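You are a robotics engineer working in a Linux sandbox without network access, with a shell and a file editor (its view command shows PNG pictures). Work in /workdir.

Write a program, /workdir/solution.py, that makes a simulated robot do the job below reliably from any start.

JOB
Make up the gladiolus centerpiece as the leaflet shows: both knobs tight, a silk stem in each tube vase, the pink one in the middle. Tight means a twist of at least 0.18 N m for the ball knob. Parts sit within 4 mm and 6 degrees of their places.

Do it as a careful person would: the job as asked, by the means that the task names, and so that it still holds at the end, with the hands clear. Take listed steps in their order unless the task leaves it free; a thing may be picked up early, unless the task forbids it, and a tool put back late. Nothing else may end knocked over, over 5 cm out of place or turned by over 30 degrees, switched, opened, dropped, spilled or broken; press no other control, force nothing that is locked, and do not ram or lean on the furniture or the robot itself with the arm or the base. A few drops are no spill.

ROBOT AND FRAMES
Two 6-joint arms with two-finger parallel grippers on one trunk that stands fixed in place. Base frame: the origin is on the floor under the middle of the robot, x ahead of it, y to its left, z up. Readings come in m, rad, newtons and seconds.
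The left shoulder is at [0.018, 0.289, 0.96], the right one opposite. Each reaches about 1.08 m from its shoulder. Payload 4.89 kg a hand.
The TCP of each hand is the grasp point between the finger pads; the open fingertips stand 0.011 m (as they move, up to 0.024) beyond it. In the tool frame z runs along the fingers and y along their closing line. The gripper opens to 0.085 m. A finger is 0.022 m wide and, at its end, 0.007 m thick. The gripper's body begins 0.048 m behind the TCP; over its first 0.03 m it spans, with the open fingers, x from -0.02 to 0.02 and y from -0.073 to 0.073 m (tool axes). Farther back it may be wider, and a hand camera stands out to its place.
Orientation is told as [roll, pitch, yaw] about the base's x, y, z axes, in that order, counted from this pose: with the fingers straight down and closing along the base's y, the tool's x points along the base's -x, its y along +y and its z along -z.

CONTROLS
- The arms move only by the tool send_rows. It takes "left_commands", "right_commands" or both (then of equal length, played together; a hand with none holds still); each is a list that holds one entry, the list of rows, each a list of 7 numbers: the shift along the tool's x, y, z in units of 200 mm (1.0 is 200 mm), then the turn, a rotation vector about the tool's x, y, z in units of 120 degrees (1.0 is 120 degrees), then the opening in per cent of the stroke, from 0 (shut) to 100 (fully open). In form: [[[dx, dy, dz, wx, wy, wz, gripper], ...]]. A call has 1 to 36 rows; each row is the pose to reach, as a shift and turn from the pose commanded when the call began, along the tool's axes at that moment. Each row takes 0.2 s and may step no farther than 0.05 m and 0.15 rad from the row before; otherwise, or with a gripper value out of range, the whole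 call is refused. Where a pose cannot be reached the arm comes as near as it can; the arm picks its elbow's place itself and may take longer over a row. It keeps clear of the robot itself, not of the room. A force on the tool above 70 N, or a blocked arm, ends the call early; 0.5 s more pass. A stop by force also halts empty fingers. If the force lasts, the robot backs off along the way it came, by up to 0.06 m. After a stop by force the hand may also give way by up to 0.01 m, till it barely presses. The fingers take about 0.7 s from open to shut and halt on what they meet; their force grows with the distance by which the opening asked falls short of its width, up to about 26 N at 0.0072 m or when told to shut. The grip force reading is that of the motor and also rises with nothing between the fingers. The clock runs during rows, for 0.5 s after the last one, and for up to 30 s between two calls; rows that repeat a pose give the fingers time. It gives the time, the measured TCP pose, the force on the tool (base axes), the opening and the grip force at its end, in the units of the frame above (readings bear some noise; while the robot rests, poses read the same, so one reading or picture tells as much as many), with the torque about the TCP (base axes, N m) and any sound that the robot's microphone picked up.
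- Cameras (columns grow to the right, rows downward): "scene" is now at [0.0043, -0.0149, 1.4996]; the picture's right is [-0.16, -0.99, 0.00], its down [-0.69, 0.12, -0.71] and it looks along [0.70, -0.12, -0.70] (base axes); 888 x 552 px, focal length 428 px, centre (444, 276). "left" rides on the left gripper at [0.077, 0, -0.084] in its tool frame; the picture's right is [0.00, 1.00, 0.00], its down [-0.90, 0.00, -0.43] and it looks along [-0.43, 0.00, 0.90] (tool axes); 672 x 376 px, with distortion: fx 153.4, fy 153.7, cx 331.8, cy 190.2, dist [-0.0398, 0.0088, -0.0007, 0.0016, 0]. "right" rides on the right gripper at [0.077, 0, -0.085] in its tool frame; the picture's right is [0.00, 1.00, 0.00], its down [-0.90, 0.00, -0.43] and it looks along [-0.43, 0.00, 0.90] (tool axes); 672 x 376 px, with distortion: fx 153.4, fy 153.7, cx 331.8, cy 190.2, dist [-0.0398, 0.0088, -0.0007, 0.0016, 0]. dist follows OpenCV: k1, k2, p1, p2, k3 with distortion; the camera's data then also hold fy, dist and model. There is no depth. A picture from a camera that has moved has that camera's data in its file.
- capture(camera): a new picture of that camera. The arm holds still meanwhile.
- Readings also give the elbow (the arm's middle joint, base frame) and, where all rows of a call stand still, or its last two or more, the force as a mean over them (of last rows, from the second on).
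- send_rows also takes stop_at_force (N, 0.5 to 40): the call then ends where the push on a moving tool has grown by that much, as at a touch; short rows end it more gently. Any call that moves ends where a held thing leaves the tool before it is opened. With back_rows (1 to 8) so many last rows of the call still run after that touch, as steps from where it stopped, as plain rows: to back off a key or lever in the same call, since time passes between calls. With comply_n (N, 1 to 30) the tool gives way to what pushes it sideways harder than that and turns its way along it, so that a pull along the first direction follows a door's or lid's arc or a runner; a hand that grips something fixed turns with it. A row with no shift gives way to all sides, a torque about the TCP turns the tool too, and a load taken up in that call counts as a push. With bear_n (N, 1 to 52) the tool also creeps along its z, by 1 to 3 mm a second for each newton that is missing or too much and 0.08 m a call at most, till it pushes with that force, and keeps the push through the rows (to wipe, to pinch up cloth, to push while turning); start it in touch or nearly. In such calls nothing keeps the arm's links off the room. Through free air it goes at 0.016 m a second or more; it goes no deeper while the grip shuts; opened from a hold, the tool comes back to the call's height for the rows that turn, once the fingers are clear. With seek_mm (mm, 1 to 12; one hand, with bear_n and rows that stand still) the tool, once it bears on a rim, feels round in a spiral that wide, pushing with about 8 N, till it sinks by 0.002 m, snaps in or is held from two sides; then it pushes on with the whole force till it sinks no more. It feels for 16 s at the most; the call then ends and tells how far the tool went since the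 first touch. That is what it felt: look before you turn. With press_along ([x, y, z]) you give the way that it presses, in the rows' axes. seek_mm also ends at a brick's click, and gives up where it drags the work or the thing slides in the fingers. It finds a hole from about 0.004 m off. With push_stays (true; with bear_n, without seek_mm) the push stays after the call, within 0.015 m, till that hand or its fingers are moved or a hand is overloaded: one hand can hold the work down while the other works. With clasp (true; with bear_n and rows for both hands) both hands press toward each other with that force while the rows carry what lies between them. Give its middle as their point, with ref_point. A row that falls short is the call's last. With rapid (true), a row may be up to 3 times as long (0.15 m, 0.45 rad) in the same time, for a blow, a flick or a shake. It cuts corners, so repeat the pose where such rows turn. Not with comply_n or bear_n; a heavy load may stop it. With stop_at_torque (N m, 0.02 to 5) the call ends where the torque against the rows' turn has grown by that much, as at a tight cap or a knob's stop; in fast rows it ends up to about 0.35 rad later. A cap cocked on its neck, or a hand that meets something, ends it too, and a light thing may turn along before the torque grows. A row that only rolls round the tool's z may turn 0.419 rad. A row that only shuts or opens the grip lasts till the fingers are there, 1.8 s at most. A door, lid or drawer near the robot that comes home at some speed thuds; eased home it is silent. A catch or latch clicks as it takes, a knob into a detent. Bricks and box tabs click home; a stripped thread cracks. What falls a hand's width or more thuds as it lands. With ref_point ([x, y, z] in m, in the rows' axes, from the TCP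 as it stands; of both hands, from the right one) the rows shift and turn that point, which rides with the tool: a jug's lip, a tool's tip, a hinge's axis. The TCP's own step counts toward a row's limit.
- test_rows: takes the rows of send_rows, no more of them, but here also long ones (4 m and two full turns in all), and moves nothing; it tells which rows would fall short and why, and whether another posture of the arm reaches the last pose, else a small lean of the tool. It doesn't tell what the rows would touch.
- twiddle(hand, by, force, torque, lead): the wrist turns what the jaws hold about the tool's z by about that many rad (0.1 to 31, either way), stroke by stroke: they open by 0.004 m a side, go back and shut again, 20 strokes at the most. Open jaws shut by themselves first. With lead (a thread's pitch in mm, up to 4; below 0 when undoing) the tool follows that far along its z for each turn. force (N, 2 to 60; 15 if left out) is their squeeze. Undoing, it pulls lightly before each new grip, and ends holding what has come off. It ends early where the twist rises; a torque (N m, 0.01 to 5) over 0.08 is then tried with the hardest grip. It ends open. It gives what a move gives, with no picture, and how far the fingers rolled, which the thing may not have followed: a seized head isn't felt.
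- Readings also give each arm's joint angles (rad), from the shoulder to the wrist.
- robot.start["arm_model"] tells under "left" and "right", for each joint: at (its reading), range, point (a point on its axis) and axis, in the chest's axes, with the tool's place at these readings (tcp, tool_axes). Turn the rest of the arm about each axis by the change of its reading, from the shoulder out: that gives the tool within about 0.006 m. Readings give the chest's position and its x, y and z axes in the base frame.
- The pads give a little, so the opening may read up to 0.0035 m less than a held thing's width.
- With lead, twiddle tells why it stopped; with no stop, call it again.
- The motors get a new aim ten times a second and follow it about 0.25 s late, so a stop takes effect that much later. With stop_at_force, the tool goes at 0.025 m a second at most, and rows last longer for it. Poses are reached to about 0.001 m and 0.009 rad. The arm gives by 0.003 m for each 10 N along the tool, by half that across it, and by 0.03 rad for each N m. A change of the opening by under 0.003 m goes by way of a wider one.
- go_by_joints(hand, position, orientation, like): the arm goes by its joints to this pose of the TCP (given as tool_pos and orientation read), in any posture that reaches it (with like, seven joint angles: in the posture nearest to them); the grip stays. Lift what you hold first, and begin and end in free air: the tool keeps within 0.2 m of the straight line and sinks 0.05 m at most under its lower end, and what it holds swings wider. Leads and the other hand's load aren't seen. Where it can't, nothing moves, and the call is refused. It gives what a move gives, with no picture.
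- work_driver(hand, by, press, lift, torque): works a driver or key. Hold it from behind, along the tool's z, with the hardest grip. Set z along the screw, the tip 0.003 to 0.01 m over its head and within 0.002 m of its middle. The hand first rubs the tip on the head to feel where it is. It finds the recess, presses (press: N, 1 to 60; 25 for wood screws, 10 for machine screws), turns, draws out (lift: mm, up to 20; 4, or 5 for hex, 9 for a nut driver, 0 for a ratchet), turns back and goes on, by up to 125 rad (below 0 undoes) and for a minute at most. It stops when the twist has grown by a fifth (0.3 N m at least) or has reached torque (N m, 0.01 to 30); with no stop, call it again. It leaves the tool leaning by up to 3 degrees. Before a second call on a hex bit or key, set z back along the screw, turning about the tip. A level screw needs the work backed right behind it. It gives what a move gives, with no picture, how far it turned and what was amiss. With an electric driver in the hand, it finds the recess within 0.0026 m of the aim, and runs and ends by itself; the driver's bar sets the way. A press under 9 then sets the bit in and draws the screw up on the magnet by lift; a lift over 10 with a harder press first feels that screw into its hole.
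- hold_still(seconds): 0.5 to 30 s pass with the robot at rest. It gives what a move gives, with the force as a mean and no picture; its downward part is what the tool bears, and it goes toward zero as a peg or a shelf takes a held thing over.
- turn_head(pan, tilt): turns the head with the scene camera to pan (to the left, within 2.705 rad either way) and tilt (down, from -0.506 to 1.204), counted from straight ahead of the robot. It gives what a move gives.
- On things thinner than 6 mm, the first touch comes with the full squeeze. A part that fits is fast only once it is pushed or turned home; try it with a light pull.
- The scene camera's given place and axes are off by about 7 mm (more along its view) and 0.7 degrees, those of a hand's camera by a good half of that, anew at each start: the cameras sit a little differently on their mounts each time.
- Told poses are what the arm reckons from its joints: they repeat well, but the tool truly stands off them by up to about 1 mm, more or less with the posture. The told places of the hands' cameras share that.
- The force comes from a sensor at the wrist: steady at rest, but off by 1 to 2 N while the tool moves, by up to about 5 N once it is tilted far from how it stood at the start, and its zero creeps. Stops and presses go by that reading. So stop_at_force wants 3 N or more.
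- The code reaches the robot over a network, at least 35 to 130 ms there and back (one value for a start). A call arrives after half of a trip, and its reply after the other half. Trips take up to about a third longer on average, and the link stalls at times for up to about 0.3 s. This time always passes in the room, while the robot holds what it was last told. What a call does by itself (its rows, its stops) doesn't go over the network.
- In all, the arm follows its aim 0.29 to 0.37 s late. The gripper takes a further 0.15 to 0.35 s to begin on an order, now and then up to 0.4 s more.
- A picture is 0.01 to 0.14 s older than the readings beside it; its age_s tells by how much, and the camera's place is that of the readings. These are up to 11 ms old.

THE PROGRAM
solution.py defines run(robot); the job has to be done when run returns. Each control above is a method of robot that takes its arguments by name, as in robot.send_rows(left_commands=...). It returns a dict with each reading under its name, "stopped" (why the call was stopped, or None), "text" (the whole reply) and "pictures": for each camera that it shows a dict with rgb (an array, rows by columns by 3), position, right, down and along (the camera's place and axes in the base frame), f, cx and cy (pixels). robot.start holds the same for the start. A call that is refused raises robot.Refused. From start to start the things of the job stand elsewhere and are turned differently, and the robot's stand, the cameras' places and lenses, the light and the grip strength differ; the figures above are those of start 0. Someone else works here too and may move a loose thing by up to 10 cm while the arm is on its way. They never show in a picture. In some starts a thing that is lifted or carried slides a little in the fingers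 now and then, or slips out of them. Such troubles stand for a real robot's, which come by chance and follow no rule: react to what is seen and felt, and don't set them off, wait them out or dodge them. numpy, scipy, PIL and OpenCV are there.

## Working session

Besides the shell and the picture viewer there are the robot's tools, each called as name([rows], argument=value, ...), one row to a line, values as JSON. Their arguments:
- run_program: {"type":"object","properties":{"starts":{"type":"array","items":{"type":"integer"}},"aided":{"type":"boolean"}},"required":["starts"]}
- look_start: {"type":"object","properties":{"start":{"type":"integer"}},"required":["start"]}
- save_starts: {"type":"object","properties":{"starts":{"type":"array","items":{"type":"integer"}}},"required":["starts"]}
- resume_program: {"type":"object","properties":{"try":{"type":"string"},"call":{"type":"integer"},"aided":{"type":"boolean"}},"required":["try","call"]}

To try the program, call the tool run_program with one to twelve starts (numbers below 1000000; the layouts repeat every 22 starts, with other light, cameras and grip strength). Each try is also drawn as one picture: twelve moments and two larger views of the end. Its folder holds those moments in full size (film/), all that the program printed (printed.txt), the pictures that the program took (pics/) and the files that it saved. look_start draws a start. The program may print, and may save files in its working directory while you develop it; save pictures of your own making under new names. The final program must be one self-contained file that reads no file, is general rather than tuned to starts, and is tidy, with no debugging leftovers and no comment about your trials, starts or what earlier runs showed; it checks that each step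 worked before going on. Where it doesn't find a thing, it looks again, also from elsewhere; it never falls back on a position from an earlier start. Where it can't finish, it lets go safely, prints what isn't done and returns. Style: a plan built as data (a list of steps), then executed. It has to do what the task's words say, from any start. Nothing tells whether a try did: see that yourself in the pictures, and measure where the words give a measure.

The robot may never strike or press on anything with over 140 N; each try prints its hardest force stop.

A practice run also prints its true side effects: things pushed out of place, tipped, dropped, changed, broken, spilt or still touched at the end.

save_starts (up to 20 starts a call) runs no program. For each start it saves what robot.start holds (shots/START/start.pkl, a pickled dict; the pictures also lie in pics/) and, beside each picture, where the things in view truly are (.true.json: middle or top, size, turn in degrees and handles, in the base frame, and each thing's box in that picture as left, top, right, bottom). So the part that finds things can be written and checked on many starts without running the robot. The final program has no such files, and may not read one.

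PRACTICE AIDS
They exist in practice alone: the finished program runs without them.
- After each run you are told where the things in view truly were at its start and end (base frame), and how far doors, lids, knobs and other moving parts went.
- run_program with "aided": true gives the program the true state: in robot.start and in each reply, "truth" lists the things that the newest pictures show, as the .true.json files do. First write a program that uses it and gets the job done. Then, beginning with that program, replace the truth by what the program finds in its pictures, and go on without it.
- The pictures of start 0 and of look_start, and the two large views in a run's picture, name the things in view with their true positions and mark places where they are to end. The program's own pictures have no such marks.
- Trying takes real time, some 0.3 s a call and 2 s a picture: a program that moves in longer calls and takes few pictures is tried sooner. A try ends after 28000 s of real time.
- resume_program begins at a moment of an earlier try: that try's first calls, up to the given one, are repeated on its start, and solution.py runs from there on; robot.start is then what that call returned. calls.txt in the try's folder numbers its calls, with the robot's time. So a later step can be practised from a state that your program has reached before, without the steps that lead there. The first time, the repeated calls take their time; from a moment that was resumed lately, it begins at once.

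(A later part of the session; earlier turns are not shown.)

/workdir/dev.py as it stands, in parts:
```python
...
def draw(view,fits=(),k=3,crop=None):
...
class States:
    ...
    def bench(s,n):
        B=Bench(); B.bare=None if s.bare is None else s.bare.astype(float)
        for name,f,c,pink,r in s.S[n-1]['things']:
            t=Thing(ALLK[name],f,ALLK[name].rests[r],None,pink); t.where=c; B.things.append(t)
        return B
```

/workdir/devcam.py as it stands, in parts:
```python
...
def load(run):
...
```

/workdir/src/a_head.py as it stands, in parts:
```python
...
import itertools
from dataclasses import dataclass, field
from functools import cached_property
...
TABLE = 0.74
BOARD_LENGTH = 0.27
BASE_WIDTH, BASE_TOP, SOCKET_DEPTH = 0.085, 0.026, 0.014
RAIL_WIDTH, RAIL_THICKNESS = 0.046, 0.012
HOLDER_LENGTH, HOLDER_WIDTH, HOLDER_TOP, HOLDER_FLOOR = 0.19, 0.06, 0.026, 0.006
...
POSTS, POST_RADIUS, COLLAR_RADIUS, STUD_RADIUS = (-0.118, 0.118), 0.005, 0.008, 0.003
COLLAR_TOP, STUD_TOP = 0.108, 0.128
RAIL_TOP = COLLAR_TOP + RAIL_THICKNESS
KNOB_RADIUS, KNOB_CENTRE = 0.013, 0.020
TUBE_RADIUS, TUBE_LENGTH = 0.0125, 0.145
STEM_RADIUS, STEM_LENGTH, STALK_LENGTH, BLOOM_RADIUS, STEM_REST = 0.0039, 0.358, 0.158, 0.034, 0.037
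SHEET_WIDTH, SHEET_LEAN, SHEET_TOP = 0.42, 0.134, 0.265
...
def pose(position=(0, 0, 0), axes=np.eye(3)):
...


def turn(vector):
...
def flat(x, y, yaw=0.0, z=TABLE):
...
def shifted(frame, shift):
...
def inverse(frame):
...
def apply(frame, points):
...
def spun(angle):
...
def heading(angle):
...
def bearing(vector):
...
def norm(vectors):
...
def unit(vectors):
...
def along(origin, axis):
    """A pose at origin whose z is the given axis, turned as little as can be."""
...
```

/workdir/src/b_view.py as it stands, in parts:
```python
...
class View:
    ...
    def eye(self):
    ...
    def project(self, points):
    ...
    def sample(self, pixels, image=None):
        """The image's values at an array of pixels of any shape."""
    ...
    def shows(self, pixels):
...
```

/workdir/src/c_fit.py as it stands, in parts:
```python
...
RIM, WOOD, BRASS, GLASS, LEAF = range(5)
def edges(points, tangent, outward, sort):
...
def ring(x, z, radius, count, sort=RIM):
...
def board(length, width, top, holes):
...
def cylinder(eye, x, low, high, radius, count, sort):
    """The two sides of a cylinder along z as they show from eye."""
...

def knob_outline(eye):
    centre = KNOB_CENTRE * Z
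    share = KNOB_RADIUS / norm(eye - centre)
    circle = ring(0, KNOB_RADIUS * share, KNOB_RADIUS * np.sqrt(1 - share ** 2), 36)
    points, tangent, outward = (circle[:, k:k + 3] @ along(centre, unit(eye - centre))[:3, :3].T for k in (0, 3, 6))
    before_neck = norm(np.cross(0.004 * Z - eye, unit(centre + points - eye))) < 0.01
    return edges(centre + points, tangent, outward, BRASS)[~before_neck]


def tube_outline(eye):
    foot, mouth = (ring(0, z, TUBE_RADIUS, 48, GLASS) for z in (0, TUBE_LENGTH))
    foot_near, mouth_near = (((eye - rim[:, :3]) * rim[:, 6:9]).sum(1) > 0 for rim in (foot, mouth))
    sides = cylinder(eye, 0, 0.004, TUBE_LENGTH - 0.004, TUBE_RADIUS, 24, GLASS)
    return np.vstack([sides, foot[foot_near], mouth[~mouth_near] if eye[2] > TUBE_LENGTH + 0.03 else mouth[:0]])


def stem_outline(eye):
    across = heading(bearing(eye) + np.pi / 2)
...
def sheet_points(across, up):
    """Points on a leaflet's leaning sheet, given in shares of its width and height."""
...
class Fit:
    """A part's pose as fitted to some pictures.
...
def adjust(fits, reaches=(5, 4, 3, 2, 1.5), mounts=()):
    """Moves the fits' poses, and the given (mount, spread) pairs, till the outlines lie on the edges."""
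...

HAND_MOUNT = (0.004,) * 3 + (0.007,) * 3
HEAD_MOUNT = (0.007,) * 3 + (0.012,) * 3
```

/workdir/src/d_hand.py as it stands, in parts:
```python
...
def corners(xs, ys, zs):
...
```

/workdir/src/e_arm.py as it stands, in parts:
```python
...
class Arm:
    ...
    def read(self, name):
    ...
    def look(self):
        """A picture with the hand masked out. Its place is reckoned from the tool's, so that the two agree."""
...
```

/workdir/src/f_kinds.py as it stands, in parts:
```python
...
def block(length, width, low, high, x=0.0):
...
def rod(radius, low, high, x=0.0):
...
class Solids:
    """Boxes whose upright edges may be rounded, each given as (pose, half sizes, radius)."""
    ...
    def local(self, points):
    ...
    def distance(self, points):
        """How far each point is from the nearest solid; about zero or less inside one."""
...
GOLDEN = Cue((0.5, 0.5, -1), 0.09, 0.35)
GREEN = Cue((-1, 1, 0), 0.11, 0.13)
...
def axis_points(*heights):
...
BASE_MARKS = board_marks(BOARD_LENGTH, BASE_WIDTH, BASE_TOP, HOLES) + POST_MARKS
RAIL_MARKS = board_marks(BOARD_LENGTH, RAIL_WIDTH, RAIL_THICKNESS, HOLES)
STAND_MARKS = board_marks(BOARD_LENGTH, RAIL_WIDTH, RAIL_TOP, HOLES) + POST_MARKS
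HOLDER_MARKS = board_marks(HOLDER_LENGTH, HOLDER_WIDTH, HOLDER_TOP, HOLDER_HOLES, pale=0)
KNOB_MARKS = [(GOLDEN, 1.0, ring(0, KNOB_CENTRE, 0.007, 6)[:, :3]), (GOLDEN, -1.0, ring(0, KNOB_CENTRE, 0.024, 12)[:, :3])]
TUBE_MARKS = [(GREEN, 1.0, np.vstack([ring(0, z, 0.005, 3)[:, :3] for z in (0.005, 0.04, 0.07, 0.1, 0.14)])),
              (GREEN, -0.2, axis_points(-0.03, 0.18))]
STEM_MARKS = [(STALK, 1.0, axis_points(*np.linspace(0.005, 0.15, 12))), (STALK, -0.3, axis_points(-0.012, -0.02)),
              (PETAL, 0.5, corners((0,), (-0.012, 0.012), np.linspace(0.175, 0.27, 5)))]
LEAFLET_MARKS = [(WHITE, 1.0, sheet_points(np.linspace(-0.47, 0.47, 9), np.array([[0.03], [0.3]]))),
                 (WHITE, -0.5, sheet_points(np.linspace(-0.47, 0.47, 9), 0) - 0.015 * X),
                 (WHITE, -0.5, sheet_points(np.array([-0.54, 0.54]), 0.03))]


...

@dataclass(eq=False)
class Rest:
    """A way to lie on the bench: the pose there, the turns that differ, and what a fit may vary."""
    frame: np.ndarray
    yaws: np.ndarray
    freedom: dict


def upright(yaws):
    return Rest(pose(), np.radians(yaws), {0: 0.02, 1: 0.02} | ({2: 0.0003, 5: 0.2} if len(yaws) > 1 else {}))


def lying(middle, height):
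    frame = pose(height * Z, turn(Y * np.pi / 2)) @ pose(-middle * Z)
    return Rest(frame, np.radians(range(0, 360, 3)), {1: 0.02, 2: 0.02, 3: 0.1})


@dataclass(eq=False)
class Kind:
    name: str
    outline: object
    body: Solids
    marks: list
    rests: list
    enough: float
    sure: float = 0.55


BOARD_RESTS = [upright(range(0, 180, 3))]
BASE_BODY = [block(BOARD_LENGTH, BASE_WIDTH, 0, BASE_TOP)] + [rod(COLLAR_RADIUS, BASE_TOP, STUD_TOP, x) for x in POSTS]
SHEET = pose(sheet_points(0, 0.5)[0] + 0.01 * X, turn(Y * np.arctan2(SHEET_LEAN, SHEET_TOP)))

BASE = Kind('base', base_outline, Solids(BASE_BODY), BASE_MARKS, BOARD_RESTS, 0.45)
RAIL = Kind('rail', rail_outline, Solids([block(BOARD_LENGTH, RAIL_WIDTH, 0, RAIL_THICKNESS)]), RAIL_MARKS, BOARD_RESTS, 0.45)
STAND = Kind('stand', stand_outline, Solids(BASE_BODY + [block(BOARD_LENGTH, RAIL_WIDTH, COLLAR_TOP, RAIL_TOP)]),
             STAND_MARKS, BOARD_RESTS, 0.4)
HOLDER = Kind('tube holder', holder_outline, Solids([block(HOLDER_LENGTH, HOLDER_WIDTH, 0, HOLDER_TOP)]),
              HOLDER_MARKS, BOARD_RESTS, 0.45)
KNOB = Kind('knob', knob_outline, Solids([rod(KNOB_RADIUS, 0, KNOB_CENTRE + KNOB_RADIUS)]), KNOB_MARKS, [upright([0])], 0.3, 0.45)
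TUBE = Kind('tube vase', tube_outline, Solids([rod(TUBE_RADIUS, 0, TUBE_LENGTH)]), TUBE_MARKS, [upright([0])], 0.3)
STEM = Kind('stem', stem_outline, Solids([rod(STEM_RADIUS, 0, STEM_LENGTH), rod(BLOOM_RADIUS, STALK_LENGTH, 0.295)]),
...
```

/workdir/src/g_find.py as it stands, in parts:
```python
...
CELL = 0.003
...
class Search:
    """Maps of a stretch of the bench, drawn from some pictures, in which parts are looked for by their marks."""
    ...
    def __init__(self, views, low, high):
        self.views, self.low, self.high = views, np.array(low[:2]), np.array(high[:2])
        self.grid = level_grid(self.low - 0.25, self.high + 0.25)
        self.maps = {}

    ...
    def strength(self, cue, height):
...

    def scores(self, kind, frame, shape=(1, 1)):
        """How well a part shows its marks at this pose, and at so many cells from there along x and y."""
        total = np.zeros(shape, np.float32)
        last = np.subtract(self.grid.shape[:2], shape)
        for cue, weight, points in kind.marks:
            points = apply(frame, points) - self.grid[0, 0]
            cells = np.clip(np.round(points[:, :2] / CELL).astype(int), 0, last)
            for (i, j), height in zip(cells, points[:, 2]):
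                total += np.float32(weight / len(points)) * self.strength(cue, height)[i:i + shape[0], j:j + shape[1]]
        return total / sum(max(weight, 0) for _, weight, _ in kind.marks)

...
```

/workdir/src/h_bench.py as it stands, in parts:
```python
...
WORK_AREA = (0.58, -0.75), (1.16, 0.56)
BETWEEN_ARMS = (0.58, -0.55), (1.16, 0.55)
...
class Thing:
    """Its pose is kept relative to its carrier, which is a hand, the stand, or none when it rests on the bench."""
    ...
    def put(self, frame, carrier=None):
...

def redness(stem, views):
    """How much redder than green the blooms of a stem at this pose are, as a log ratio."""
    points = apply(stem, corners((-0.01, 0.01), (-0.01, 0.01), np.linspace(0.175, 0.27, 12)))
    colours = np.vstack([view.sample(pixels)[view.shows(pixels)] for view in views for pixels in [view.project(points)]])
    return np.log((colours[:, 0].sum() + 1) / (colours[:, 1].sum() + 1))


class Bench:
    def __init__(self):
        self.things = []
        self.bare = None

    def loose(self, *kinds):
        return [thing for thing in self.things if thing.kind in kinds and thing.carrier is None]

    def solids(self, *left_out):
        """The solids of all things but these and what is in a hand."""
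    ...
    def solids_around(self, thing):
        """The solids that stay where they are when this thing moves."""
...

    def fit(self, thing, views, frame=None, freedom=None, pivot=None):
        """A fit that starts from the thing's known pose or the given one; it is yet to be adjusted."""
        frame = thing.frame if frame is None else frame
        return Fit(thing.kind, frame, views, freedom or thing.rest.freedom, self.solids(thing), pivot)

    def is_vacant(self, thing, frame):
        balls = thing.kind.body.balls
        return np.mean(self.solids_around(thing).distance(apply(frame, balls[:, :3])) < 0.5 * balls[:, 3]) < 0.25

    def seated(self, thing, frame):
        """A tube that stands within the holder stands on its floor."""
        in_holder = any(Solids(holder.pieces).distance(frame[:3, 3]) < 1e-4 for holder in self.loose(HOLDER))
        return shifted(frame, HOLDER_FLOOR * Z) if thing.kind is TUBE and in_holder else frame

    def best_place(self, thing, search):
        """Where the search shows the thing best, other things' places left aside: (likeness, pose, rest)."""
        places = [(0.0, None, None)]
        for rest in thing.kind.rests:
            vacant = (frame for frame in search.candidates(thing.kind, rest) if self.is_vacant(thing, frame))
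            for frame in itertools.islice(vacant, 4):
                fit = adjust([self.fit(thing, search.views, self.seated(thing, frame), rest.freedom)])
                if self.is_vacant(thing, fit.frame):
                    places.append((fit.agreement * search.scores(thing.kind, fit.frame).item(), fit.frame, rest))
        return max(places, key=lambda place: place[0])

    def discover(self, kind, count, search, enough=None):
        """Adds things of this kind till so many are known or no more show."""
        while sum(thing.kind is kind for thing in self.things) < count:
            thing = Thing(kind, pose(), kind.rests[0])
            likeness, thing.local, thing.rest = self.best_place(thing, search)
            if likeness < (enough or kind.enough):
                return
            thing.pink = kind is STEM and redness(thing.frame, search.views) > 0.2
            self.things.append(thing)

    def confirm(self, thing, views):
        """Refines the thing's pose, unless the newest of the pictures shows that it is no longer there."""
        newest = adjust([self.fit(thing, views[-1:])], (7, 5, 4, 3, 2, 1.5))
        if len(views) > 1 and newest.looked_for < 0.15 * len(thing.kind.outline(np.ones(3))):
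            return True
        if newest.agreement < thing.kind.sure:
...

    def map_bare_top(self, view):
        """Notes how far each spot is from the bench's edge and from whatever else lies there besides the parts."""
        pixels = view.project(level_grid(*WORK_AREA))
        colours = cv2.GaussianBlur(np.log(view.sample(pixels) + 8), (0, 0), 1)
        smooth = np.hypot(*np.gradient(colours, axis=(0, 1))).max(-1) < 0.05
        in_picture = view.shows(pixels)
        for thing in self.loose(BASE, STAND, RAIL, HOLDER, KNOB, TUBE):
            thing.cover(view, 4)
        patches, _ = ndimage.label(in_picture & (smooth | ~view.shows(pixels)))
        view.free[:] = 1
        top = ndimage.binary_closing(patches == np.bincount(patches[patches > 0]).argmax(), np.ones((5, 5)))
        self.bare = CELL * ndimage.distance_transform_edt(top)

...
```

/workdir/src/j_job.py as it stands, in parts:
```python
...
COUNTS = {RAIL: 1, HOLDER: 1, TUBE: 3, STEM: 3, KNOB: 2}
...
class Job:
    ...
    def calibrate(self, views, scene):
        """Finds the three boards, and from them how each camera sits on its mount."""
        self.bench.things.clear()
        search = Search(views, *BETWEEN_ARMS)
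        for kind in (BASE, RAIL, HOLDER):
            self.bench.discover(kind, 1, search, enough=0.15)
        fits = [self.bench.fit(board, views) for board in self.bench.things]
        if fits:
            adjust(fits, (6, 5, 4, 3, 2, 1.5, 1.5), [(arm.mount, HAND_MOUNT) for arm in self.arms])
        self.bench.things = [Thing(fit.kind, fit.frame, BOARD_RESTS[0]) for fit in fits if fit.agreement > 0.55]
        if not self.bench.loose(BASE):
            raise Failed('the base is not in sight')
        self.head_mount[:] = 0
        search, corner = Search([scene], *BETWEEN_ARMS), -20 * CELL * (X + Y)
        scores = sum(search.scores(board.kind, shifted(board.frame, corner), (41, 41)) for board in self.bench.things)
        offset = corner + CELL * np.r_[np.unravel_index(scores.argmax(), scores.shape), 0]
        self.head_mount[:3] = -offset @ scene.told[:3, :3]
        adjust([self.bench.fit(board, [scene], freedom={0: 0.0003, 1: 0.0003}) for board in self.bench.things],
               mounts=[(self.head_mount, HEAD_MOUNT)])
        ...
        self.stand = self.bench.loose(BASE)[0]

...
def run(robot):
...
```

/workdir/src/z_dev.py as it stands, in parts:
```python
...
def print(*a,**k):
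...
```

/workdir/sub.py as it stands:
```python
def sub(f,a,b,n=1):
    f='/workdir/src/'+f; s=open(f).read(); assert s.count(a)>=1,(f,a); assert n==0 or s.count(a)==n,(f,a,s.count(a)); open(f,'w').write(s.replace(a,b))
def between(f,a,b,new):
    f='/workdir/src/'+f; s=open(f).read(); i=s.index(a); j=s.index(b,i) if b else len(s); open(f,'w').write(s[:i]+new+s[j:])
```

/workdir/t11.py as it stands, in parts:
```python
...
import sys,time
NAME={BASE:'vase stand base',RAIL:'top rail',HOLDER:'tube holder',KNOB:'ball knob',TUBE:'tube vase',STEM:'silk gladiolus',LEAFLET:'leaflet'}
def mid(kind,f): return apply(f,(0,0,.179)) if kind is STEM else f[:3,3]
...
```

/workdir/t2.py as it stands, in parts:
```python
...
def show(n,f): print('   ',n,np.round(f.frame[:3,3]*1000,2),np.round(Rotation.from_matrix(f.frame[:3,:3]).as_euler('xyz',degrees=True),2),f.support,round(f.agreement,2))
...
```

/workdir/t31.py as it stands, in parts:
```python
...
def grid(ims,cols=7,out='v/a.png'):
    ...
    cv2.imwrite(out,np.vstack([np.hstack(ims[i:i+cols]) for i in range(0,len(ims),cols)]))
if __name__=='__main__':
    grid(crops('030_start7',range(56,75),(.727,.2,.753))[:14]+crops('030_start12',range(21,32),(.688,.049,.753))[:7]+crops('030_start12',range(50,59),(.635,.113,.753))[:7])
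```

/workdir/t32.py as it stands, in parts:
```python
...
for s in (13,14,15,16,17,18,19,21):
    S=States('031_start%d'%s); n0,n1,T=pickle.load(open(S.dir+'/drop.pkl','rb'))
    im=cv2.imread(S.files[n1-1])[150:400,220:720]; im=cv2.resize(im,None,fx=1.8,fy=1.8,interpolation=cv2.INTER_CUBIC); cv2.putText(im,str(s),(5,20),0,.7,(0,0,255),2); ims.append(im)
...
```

```bash
cd /workdir && cp -r src src_030 && python3 - <<'E'
from sub import *
sub('a_head.py','KNOB_RADIUS, KNOB_CENTRE = 0.013, 0.020','KNOB_RADIUS, KNOB_CENTRE, KNOB_FOOT = 0.013, 0.020, 0.009')
between('c_fit.py','def knob_outline(eye):','def tube_outline','''def knob_outline(eye):
    centre = KNOB_CENTRE * Z
    share = KNOB_RADIUS / norm(eye - centre)
    circle = ring(0, KNOB_RADIUS * share, KNOB_RADIUS * np.sqrt(1 - share ** 2), 36)
    points, tangent, outward = (circle[:, k:k + 3] @ along(centre, unit(eye - centre))[:3, :3].T for k in (0, 3, 6))
    ball = edges(centre + points, tangent, outward, BRASS)
    rim = ring(0, 0, KNOB_FOOT, 28, BRASS)
    rim = rim[(((eye - rim[:, :3]) * (rim[:, 6:9] + 0.3 * Z)).sum(1) > 0) != (eye[2] < 0)]
    foot = np.vstack([rim, cylinder(eye, 0, 0.002, 0.004, KNOB_FOOT - 0.001, 2, BRASS)])

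    def passes(model, point):
        return norm(np.cross(point - eye, unit(model[:, :3] - eye)))

    return np.vstack([ball[passes(ball, 0.004 * Z) > KNOB_FOOT], foot[passes(foot, centre) > KNOB_RADIUS + 0.001]])


''')
sub('c_fit.py','''    foot_near, mouth_near = (((eye - rim[:, :3]) * rim[:, 6:9]).sum(1) > 0 for rim in (foot, mouth))
    sides = cylinder(eye, 0, 0.004, TUBE_LENGTH - 0.004, TUBE_RADIUS, 24, GLASS)
    return np.vstack([sides, foot[foot_near], mouth[~mouth_near] if eye[2] > TUBE_LENGTH + 0.03 else mouth[:0]])
''','''    ends = []
    for rim, outward in ((foot, -Z), (mouth, Z)):
        sight = eye - rim[:, :3]
        rim = rim[((sight * rim[:, 6:9]).sum(1) > 0) != (sight @ outward > 0)]
        ends.append(edges(rim[:, :3], rim[:, 3:6], rim[:, 6:9] + outward, GLASS))
    return np.vstack([cylinder(eye, 0, 0.004, TUBE_LENGTH - 0.004, TUBE_RADIUS, 24, GLASS)] + ends)
''')
sub('c_fit.py','''HAND_MOUNT =''','''def refit(fit, reach=7):
    """The fit adjusted to the nearest edges, unless some within `reach` pixels suit it clearly better."""
    near, far = (adjust([replace(fit)], (*first, 3, 2, 1.5)) for first in ((3,), (reach, 0.7 * reach, 4)))
    return far if far.agreement > near.agreement + 0.12 else near


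HAND_MOUNT =''')
sub('a_head.py','import dataclass, field','import dataclass, field, replace')
between('f_kinds.py','KNOB_MARKS = ','STEM_MARKS','''KNOB_MARKS = [(GOLDEN, 1.0, ring(0, KNOB_CENTRE, 0.007, 6)[:, :3]), (GOLDEN, -1.0, ring(0, KNOB_CENTRE, 0.024, 12)[:, :3])]
LYING_KNOB_MARKS = [(GOLDEN, 0.7, corners((0,), (-0.005, 0.005), (0.015, 0.025))),
                    (GOLDEN, 0.3, corners((0,), (-0.004, 0.004), (0.003,))),
                    (GOLDEN, -1.0, np.vstack([corners((0,), (-0.022, 0.022), (0, 0.017, 0.033)), axis_points(-0.012, 0.044)]))]
TUBE_MARKS = [(GREEN, 1.0, np.vstack([ring(0, z, 0.005, 3)[:, :3] for z in (0.005, 0.04, 0.07, 0.1, 0.14)])),
              (GREEN, -0.2, axis_points(-0.03, 0.18))]
LYING_TUBE_MARKS = [(GREEN, 1.0, corners((0,), (-0.006, 0.006), np.linspace(0.005, 0.14, 7))),
                    (GREEN, -0.3, axis_points(-0.02, 0.165))]
''')
between('f_kinds.py','@dataclass(eq=False)\nclass Rest',None,'''@dataclass(eq=False)
class Rest:
    """A way to rest on the bench: the pose there, its marks, the turns that differ, and the play in height and tilt."""
    frame: np.ndarray
    marks: list
    yaws: np.ndarray
    play: dict = field(default_factory=dict)

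    @property
    def freedom(self):
        return {0: 0.02, 1: 0.02} | ({2: 0.0003, 5: 0.2} if len(self.yaws) > 1 else {})


def standing(marks, yaws=(0,), height=0.0, play=()):
    return Rest(pose(height * Z), marks, np.radians(yaws), dict(play))


def lying(marks, yaws, middle, height, tilt=0.0, play=()):
    """The point `middle` along the part's axis lies at this height, and the axis rises by tilt."""
    frame = pose(height * Z, turn(Y * (np.pi / 2 - tilt))) @ pose(-middle * Z)
    return Rest(frame, marks, np.radians(yaws), dict(play))


@dataclass(eq=False)
class Kind:
    """Its rests are on the bare bench, the handiest first; its perches are on top of other things."""
    name: str
    outline: object
    body: Solids
    rests: list
    perches: list = ()
    enough: float = 0.35
    sure: float = 0.55


HALF_TURN, FULL_TURN, PROPPED = range(0, 180, 3), range(0, 360, 3), {2: 0.012, 4: 0.12}
BASE_BODY = [block(BOARD_LENGTH, BASE_WIDTH, 0, BASE_TOP)] + [rod(COLLAR_RADIUS, BASE_TOP, STUD_TOP, x) for x in POSTS]
SHEET = pose(sheet_points(0, 0.5)[0] + 0.01 * X, turn(Y * np.arctan2(SHEET_LEAN, SHEET_TOP)))

BASE = Kind('base', base_outline, Solids(BASE_BODY), [standing(BASE_MARKS, HALF_TURN)])
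STAND = Kind('stand', stand_outline, Solids(BASE_BODY + [block(BOARD_LENGTH, RAIL_WIDTH, COLLAR_TOP, RAIL_TOP)]),
             [standing(STAND_MARKS, HALF_TURN)], enough=0.27)
HOLDER = Kind('tube holder', holder_outline, Solids([block(HOLDER_LENGTH, HOLDER_WIDTH, 0, HOLDER_TOP)]),
              [standing(HOLDER_MARKS, HALF_TURN)], enough=0.45)
RAIL = Kind('rail', rail_outline, Solids([block(BOARD_LENGTH, RAIL_WIDTH, 0, RAIL_THICKNESS)]), [standing(RAIL_MARKS, HALF_TURN)],
            [standing(RAIL_MARKS, HALF_TURN, height, PROPPED | {3: 0.3}) for height in (0.012, BASE_TOP)])
KNOB = Kind('knob', knob_outline, Solids([rod(KNOB_RADIUS, 0, KNOB_CENTRE + KNOB_RADIUS)]),
            [standing(KNOB_MARKS), lying(LYING_KNOB_MARKS, FULL_TURN[::5], KNOB_CENTRE, KNOB_RADIUS, 0.2)],
            [rest for top in (BASE_TOP, RAIL_TOP) for rest in (
                standing(KNOB_MARKS, height=top), lying(LYING_KNOB_MARKS, FULL_TURN[::5], KNOB_CENTRE, top + KNOB_RADIUS, 0.2))],
            enough=0.3, sure=0.45)
TUBE = Kind('tube vase', tube_outline, Solids([rod(TUBE_RADIUS, 0, TUBE_LENGTH)]),
            [standing(TUBE_MARKS), lying(LYING_TUBE_MARKS, HALF_TURN[::2], TUBE_LENGTH / 2, TUBE_RADIUS)],
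            [lying(LYING_TUBE_MARKS, FULL_TURN[::2], TUBE_LENGTH / 2, height, tilt, PROPPED)
             for height, tilt in ((0.038, 0), (0.028, 0.22), (0.045, 0.5), (0.06, 0.9), (0.072, 1.25))], enough=0.3)
STEM = Kind('stem', stem_outline, Solids([rod(STEM_RADIUS, 0, STEM_LENGTH), rod(BLOOM_RADIUS, STALK_LENGTH, 0.295)]),
            [lying(STEM_MARKS, FULL_TURN, STALK_LENGTH, 0.026, 0.14, {2: 0.004, 4: 0.03})],
            [lying(STEM_MARKS, FULL_TURN, STALK_LENGTH, STEM_REST)]
            + [lying(STEM_MARKS, FULL_TURN, STALK_LENGTH, height, tilt, PROPPED) for height in np.arange(0.03, 0.16, 0.025)
               for tilt in np.arange(-0.6, 0.9, 0.2) if min(height - 0.158 * np.sin(tilt), height + 0.2 * np.sin(tilt)) > -0.01])
LEAFLET = Kind('leaflet', leaflet_outline,
               Solids([(SHEET, (0.012, SHEET_WIDTH / 2, 0.15), 0.0), block(0.17, SHEET_WIDTH, 0, 0.03, 0.1)]),
               [standing(LEAFLET_MARKS, range(-15, 16, 3))], enough=0.27)


''')
between('g_find.py','    def scores(',None,'''    def scores(self, rest, frame, shape=(1, 1)):
        """How well a part shows its marks at this pose, and at so many cells from there along x and y."""
        total = np.zeros(shape, np.float32)
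        last = np.subtract(self.grid.shape[:2], shape)
        for cue, weight, points in rest.marks:
            points = apply(frame, points) - self.grid[0, 0]
            cells = np.clip(np.round(points[:, :2] / CELL).astype(int), 0, last)
            for (i, j), height in zip(cells, points[:, 2]):
                total += np.float32(weight / len(points)) * self.strength(cue, height)[i:i + shape[0], j:j + shape[1]]
        return total / sum(max(weight, 0) for _, weight, _ in rest.marks)

    def candidates(self, rest, count=30):
        """The likeliest poses of a part that rests in this way, the best first."""
        if rest not in self.found:
            shape = tuple(((self.high - self.low) / CELL).astype(int) + 1)
            frames = [flat(*self.low, yaw) @ rest.frame for yaw in rest.yaws]
            scores = np.array([self.scores(rest, frame, shape) for frame in frames])
            best = scores.max(0)
            peaks = np.argwhere(best == ndimage.maximum_filter(best, 9))
            peaks = peaks[np.argsort(-best[tuple(peaks.T)])[:count]]
            self.found[rest] = [shifted(frames[scores[:, i, j].argmax()], (i * CELL, j * CELL, 0)) for i, j in peaks]
        return self.found[rest]


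''')
sub('g_find.py','self.maps = {}','self.maps, self.found = {}, {}')
between('h_bench.py','def redness','class Bench','''def colour(views, points):
    """The log of the mean colour at these points, and how many of them show."""
    colours = np.vstack([view.sample(pixels)[view.shows(pixels)] for view in views for pixels in [view.project(points)]])
    return np.log(colours.sum(0) / max(len(colours), 1) + 4), len(colours)


def is_pink(stem, views):
    red, green, _ = colour(views, apply(stem, corners((-0.01, 0.01), (-0.01, 0.01), np.linspace(0.175, 0.27, 12))))[0]
    return red - green > 0.25


def openness(tube, views):
    """Evidence that the top end of a tube at this pose is the open one: seen from outside, that is paler than the wall."""
    evidence = 0.0
    for view in views:
        sight = apply(inverse(tube), view.eye) - TUBE_LENGTH * Z
        across = 0.022 * heading(bearing(sight) + np.pi / 2)
        wall = axis_points(*np.linspace(0.07, 0.1, 8))
        spots = ring(0, TUBE_LENGTH, 0.005, 8)[:, :3], wall, np.vstack([wall[::2] + across, wall[::2] - across])
        (end, wall, beside), shown = zip(*(colour([view], apply(tube, points)) for points in spots))
        tint = wall - beside
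        if min(shown) > 6 and 0.3 < unit(sight)[2] < 0.93 and tint @ GREEN.mix > 0.1:
            area = unit(sight)[2] * (view.focal[0] / norm(sight)) ** 2
            evidence += area * np.clip(0.75 - ((end - beside) @ GREEN.mix) / (tint @ GREEN.mix), -0.3, 0.3)
    return evidence


''')
between('h_bench.py','    def fit(self','    def map_bare_top','''    def fit(self, thing, views, frame=None, freedom=None, pivot=None):
        """A fit that starts from the thing's known pose or the given one; it is yet to be adjusted."""
        frame = thing.frame if frame is None else frame
        pivot = frame @ inverse(thing.rest.frame) if pivot is None else pivot
        return Fit(thing.kind, frame, views, freedom or thing.rest.freedom, self.solids(thing), pivot)

    def is_possible(self, thing, frame):
        """Tells whether the thing would be clear of the others at this pose, and not in mid-air."""
        balls = thing.kind.body.balls
        centres, radii = apply(frame, balls[:, :3]), balls[:, 3]
        gaps = self.solids_around(thing).distance(centres)
        borne = thing.kind is STEM or min((gaps - radii).min(), (centres[:, 2] - radii).min() - TABLE) < 0.008
        return borne and np.mean(gaps < 0.5 * radii) < 0.25

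    def seated(self, thing, frame):
        """A tube that stands within the holder stands on its floor."""
        in_holder = any(Solids(holder.pieces).distance(frame[:3, 3]) < 1e-4 for holder in self.loose(HOLDER))
        return shifted(frame, HOLDER_FLOOR * Z) if thing.rest is TUBE.rests[0] and in_holder else frame

    def righted(self, thing, frame, views):
        """A fallen tube's outline is the same either way round, so its ends are told apart by their look."""
        if thing.kind is not TUBE or thing.rest is TUBE.rests[0]:
            return frame
        reversed_ = frame @ pose(TUBE_LENGTH * Z, turn(X * np.pi))
        return reversed_ if openness(reversed_, views) > openness(frame, views) else frame

    def best_place(self, thing, search, rests):
        """Where the search shows the thing best, other things' places left aside: (likeness, pose, rest)."""
        best, known = (0.0, None, None), thing.rest
        for thing.rest in rests:
            freedom = thing.rest.freedom | (thing.rest.play if len(search.views) > 2 else {})
            possible = (frame for frame in search.candidates(thing.rest) if self.is_possible(thing, frame))
            for frame in itertools.islice(possible, 4):
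                fit = adjust([self.fit(thing, search.views, self.seated(thing, frame), freedom)])
                likeness = fit.agreement * search.scores(thing.rest, fit.frame).item()
                if likeness > 1.1 * best[0] and self.is_possible(thing, fit.frame):
                    best = likeness, self.righted(thing, fit.frame, search.views), thing.rest
            if best[0] > 0.6:
                break
        thing.rest = known
        return best

    def discover(self, kind, count, search, enough=None):
        """Adds things of this kind till so many are known or no more show."""
        while sum(thing.kind is kind for thing in self.things) < count:
            thing = Thing(kind, pose(), kind.rests[0])
            likeness, thing.local, thing.rest = self.best_place(thing, search, [*kind.rests, *kind.perches])
            if likeness < (enough or kind.enough):
                return
            thing.pink = kind is STEM and is_pink(thing.frame, search.views)
            self.things.append(thing)

    def confirm(self, thing, views):
        """Refines the thing's pose, unless the newest of the pictures shows that it is no longer there."""
        newest = refit(self.fit(thing, views[-1:]))
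        share = newest.looked_for / len(thing.kind.outline(np.ones(3)))
        if len(views) > 1 and share < 0.3:
            return share < 0.1 or newest.agreement > 0.3
        if newest.agreement < thing.kind.sure:
            return False
        thing.put(self.righted(thing, adjust([self.fit(thing, views, newest.frame)], (3, 2, 1.5)).frame, views))
        return True

    def locate(self, thing, search):
        """Updates the thing's pose if the search shows it anywhere."""
        known = [thing.rest] if thing.rest in thing.kind.perches else []
        likeness, frame, rest = self.best_place(thing, search, known + thing.kind.rests)
        if likeness < thing.kind.enough:
            return False
        if thing.kind in (BASE, STAND) and frame[:3, 0] @ thing.frame[:3, 0] < 0:
            frame = frame @ spun(np.pi)
        thing.put(frame)
        thing.rest = rest
        return True

''')
sub('j_job.py','BOARD_RESTS[0]','fit.kind.rests[0]')
sub('j_job.py','search.scores(board.kind,','search.scores(board.rest,')
E
cat > t36.py <<'E'
exec(open('t31.py').read().split("if __name__")[0])
import sys,time
NAME={BASE:'vase stand base',STAND:'vase stand base',RAIL:'top rail',HOLDER:'tube holder',KNOB:'ball knob',TUBE:'tube vase',STEM:'silk gladiolus',LEAFLET:'leaflet'}
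CEN={BASE:.064,STAND:.064,RAIL:.006,HOLDER:.013,KNOB:.0165,TUBE:.0725,STEM:.179}
def redo(run,ns,T=None):
    S=States(run); V=[S.view(n) for n in ns]; B=S.bench(ns[0]); B.things=[t for t in B.things if t.kind in(BASE,STAND,LEAFLET) or t.where=='stand']
    for t in B.things: t.rest=t.kind.rests[0]
    st=B.loose(BASE,STAND)[0]; near,wide=Search(V,*BETWEEN_ARMS),Search(V,*WORK_AREA); out=[]; t0=time.time()
    l,f,r=B.best_place(st,near,st.kind.rests); out.append('%s %.2f'%(st.kind.name,l))
    if l>st.kind.enough: st.put(f)
    for kind,c in COUNTS.items():
        if kind is RAIL and st.kind is STAND: continue
        out.append('|'+kind.name[:4])
        for k in range(c-sum(t.kind is kind for t in B.things)):
            t=Thing(kind,pose(),kind.rests[0]); R=[*kind.rests,*kind.perches]
            l,t.local,t.rest=B.best_place(t,wide if kind is STEM else near,R)
            if t.local is None: out.append('none'); break
            m=apply(t.local,CEN[kind]*Z); e=min([norm(m-x['centre']) for x in T if x['name']==NAME[kind]]+[.999]) if T else 0
            out.append('%.2f'%l+('r%d'%R.index(t.rest) if R.index(t.rest)!=(kind is STEM) else '')+('(e%.0f)'%(e*1000) if e>.004 else '')
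              +('[b%.0f]'%np.degrees(bearing(t.local[:3,2])) if kind in(TUBE,KNOB) and t.local[2,2]<.9 else '')+('P' if kind is STEM and is_pink(t.local,V) else ''))
            if l<kind.enough: break
            B.things.append(t)
    print(run[4:],' '.join(out),'%.0fs'%(time.time()-t0),flush=True); return S,V,B
if __name__=='__main__':
  for s in sys.argv[1:]:
    n0,n1,T=pickle.load(open('runs/031_start%s/drop.pkl'%s,'rb')); S,V,B=redo('031_start'+s,range(n0+1,n1+1),T)
    pickle.dump((S.bare,[(t.kind.name,t.local,[*t.kind.rests,*t.kind.perches].index(t.rest),t.pink) for t in B.things]),open('v/drop%s.pkl'%s,'wb'))
E
sed -i 's/ALLK\[name\].rests\[r\]/[*ALLK[name].rests,*ALLK[name].perches][r]/' dev.py
(python3 t36.py 13 14 15 16 > v/o1.txt 2>&1 &) ; python3 t36.py 17 18 19 21; sleep 20; cat v/o1.txt
```

```text
start17 stand 0.55 |tube 0.81(e999) |tube 0.85 0.73 0.69 |stem 0.88r0 0.84r0(e4)P 0.75r9(e9) |knob 0.52 0.27 42s
start18 base 0.67 |rail 0.84 |tube 0.83(e999) |tube 0.74 0.81 0.77r2[b-16] |stem 0.71r0(e4)P 0.73r0(e6) 0.80r0 |knob 0.66 0.36r1[b90] 22s
start19 base 0.65 |rail 0.79 |tube 0.80(e999) |tube 0.82 0.72 0.76r2[b156] |stem 0.64r0(e17) 0.80r0P 0.61(e8) |knob 0.59 0.33(e5) 24s
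start21 stand 0.46 |tube 0.82(e999) |tube 0.80 0.75 0.65 |stem 0.77r0P 0.75r0(e4) 0.75r2(e4) |knob 0.58 0.55 24s
start13 base 0.64 |rail 0.08(e62) |tube 0.84(e999) |tube 0.84 0.77 0.73 |stem 0.79 0.83r0 0.86r3P |knob 0.60 0.59 35s
start14 stand 0.42 |tube 0.81(e999) |tube 0.72 0.69 0.66 |stem 0.70P 0.81r0(e4) 0.68 |knob 0.52 0.54 21s
```

```bash
cd /workdir && cat v/o1.txt | tail -2; cat > t37.py <<'E'
exec(open('t31.py').read().split("if __name__")[0])
CASES=[('031_start17',None,(.617,.384)),('031_start18',None,(.736,.066)),('031_start19',None,(.653,.224)),('031_start15',None,(.784,-.248)),('030_start7',range(57,66),(.727,.2)),('030_start12',range(21,30),(.688,.049)),('030_start12',range(50,59),(.635,.113)),('031_start21',None,(.755,-.049)),('031_start13',None,(.638,-.088)),('031_start17',None,(.716,.272))]
ims=[]
for run,ns,p in CASES:
    S=States(run)
    if ns is None: n0,n1,T=pickle.load(open(S.dir+'/drop.pkl','rb')); ns=range(n0+1,n1+1)
    V=[S.view(n) for n in ns]; B=S.bench(ns[0]); B.things=[t for t in B.things if t.kind in(BASE,STAND,HOLDER,TUBE) and t.where is None]
    Q=Search(V,np.subtract(p,.02),np.add(p,.02)); out=''; best=None
    for r in [*KNOB.rests,*KNOB.perches[:2]]:
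        t=Thing(KNOB,pose(),r); f=adjust([B.fit(t,V,Q.candidates(r)[0])]); sc=Q.scores(r,f.frame).item()
        out+=' | a%.2f s%.2f n%d b%.0f'%(f.agreement,sc,f.looked_for,np.degrees(bearing(f.frame[:3,2])))
        if best is None or f.agreement*sc>best[0]: best=f.agreement*sc,f
    print(run,out)
    f=best[1]; c=apply(f.frame,.02*Z)
    for v in sorted(V,key=lambda v:-v.focal[0]*unit(v.eye-c)[2]/norm(v.eye-c)*v.shows(v.project(c)[None])[0])[:4]:
        q=np.clip(v.project(c).astype(int),17,[v.rgb.shape[1]-17,v.rgb.shape[0]-17]); ims.append(draw(v,[f],6,(q[0]-17,q[1]-17,q[0]+17,q[1]+17)))
grid(ims,8)
E
python3 t37.py
```

```text
start14 stand 0.42 |tube 0.81(e999) |tube 0.72 0.69 0.66 |stem 0.70P 0.81r0(e4) 0.68 |knob 0.52 0.54 21s
start15 base 0.67 |rail 0.61 |tube 0.74(e999) |tube 0.64r6 0.52 0.53r6 |stem 0.61r0(e5)P 0.69r2(e5) 0.56 |knob 0.50 0.43r3[b-110] 94s
031_start17  | a0.39 s0.89 n214 b0 | a0.44 s0.72 n237 b112 | a0.30 s0.24 n213 b0 | a0.34 s0.31 n236 b-22
031_start18  | a0.43 s0.46 n254 b0 | a0.61 s0.55 n265 b89 | a0.28 s0.21 n237 b0 | a0.26 s0.34 n236 b127
031_start19  | a0.44 s0.64 n225 b0 | a0.46 s0.78 n257 b77 | a0.25 s0.33 n241 b0 | a0.28 s0.30 n261 b-86
031_start15  | a0.59 s0.35 n45 b0 | a0.00 s0.40 n0 b60 | a0.56 s0.72 n277 b0 | a0.47 s0.63 n300 b-78
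030_start7  | a0.45 s0.52 n294 b0 | a0.43 s0.69 n333 b32 | a0.28 s0.46 n279 b0 | a0.28 s0.29 n304 b14
030_start12  | a0.42 s0.63 n222 b0 | a0.64 s0.64 n234 b132 | a0.23 s0.29 n221 b0 | a0.24 s0.25 n233 b-125
030_start12  | a0.36 s0.74 n239 b0 | a0.43 s0.78 n260 b82 | a0.21 s0.29 n253 b0 | a0.16 s0.32 n272 b-128
031_start21  | a0.87 s0.69 n266 b0 | a0.49 s0.56 n298 b-76 | a0.28 s0.32 n281 b0 | a0.27 s0.35 n320 b-51
031_start13  | a0.84 s0.74 n237 b0 | a0.47 s0.65 n257 b-82 | a0.24 s0.32 n248 b0 | a0.27 s0.27 n270 b-27
031_start17  | a0.76 s0.73 n248 b0 | a0.44 s0.61 n286 b75 | a0.26 s0.23 n251 b0 | a0.28 s0.32 n284 b56
```

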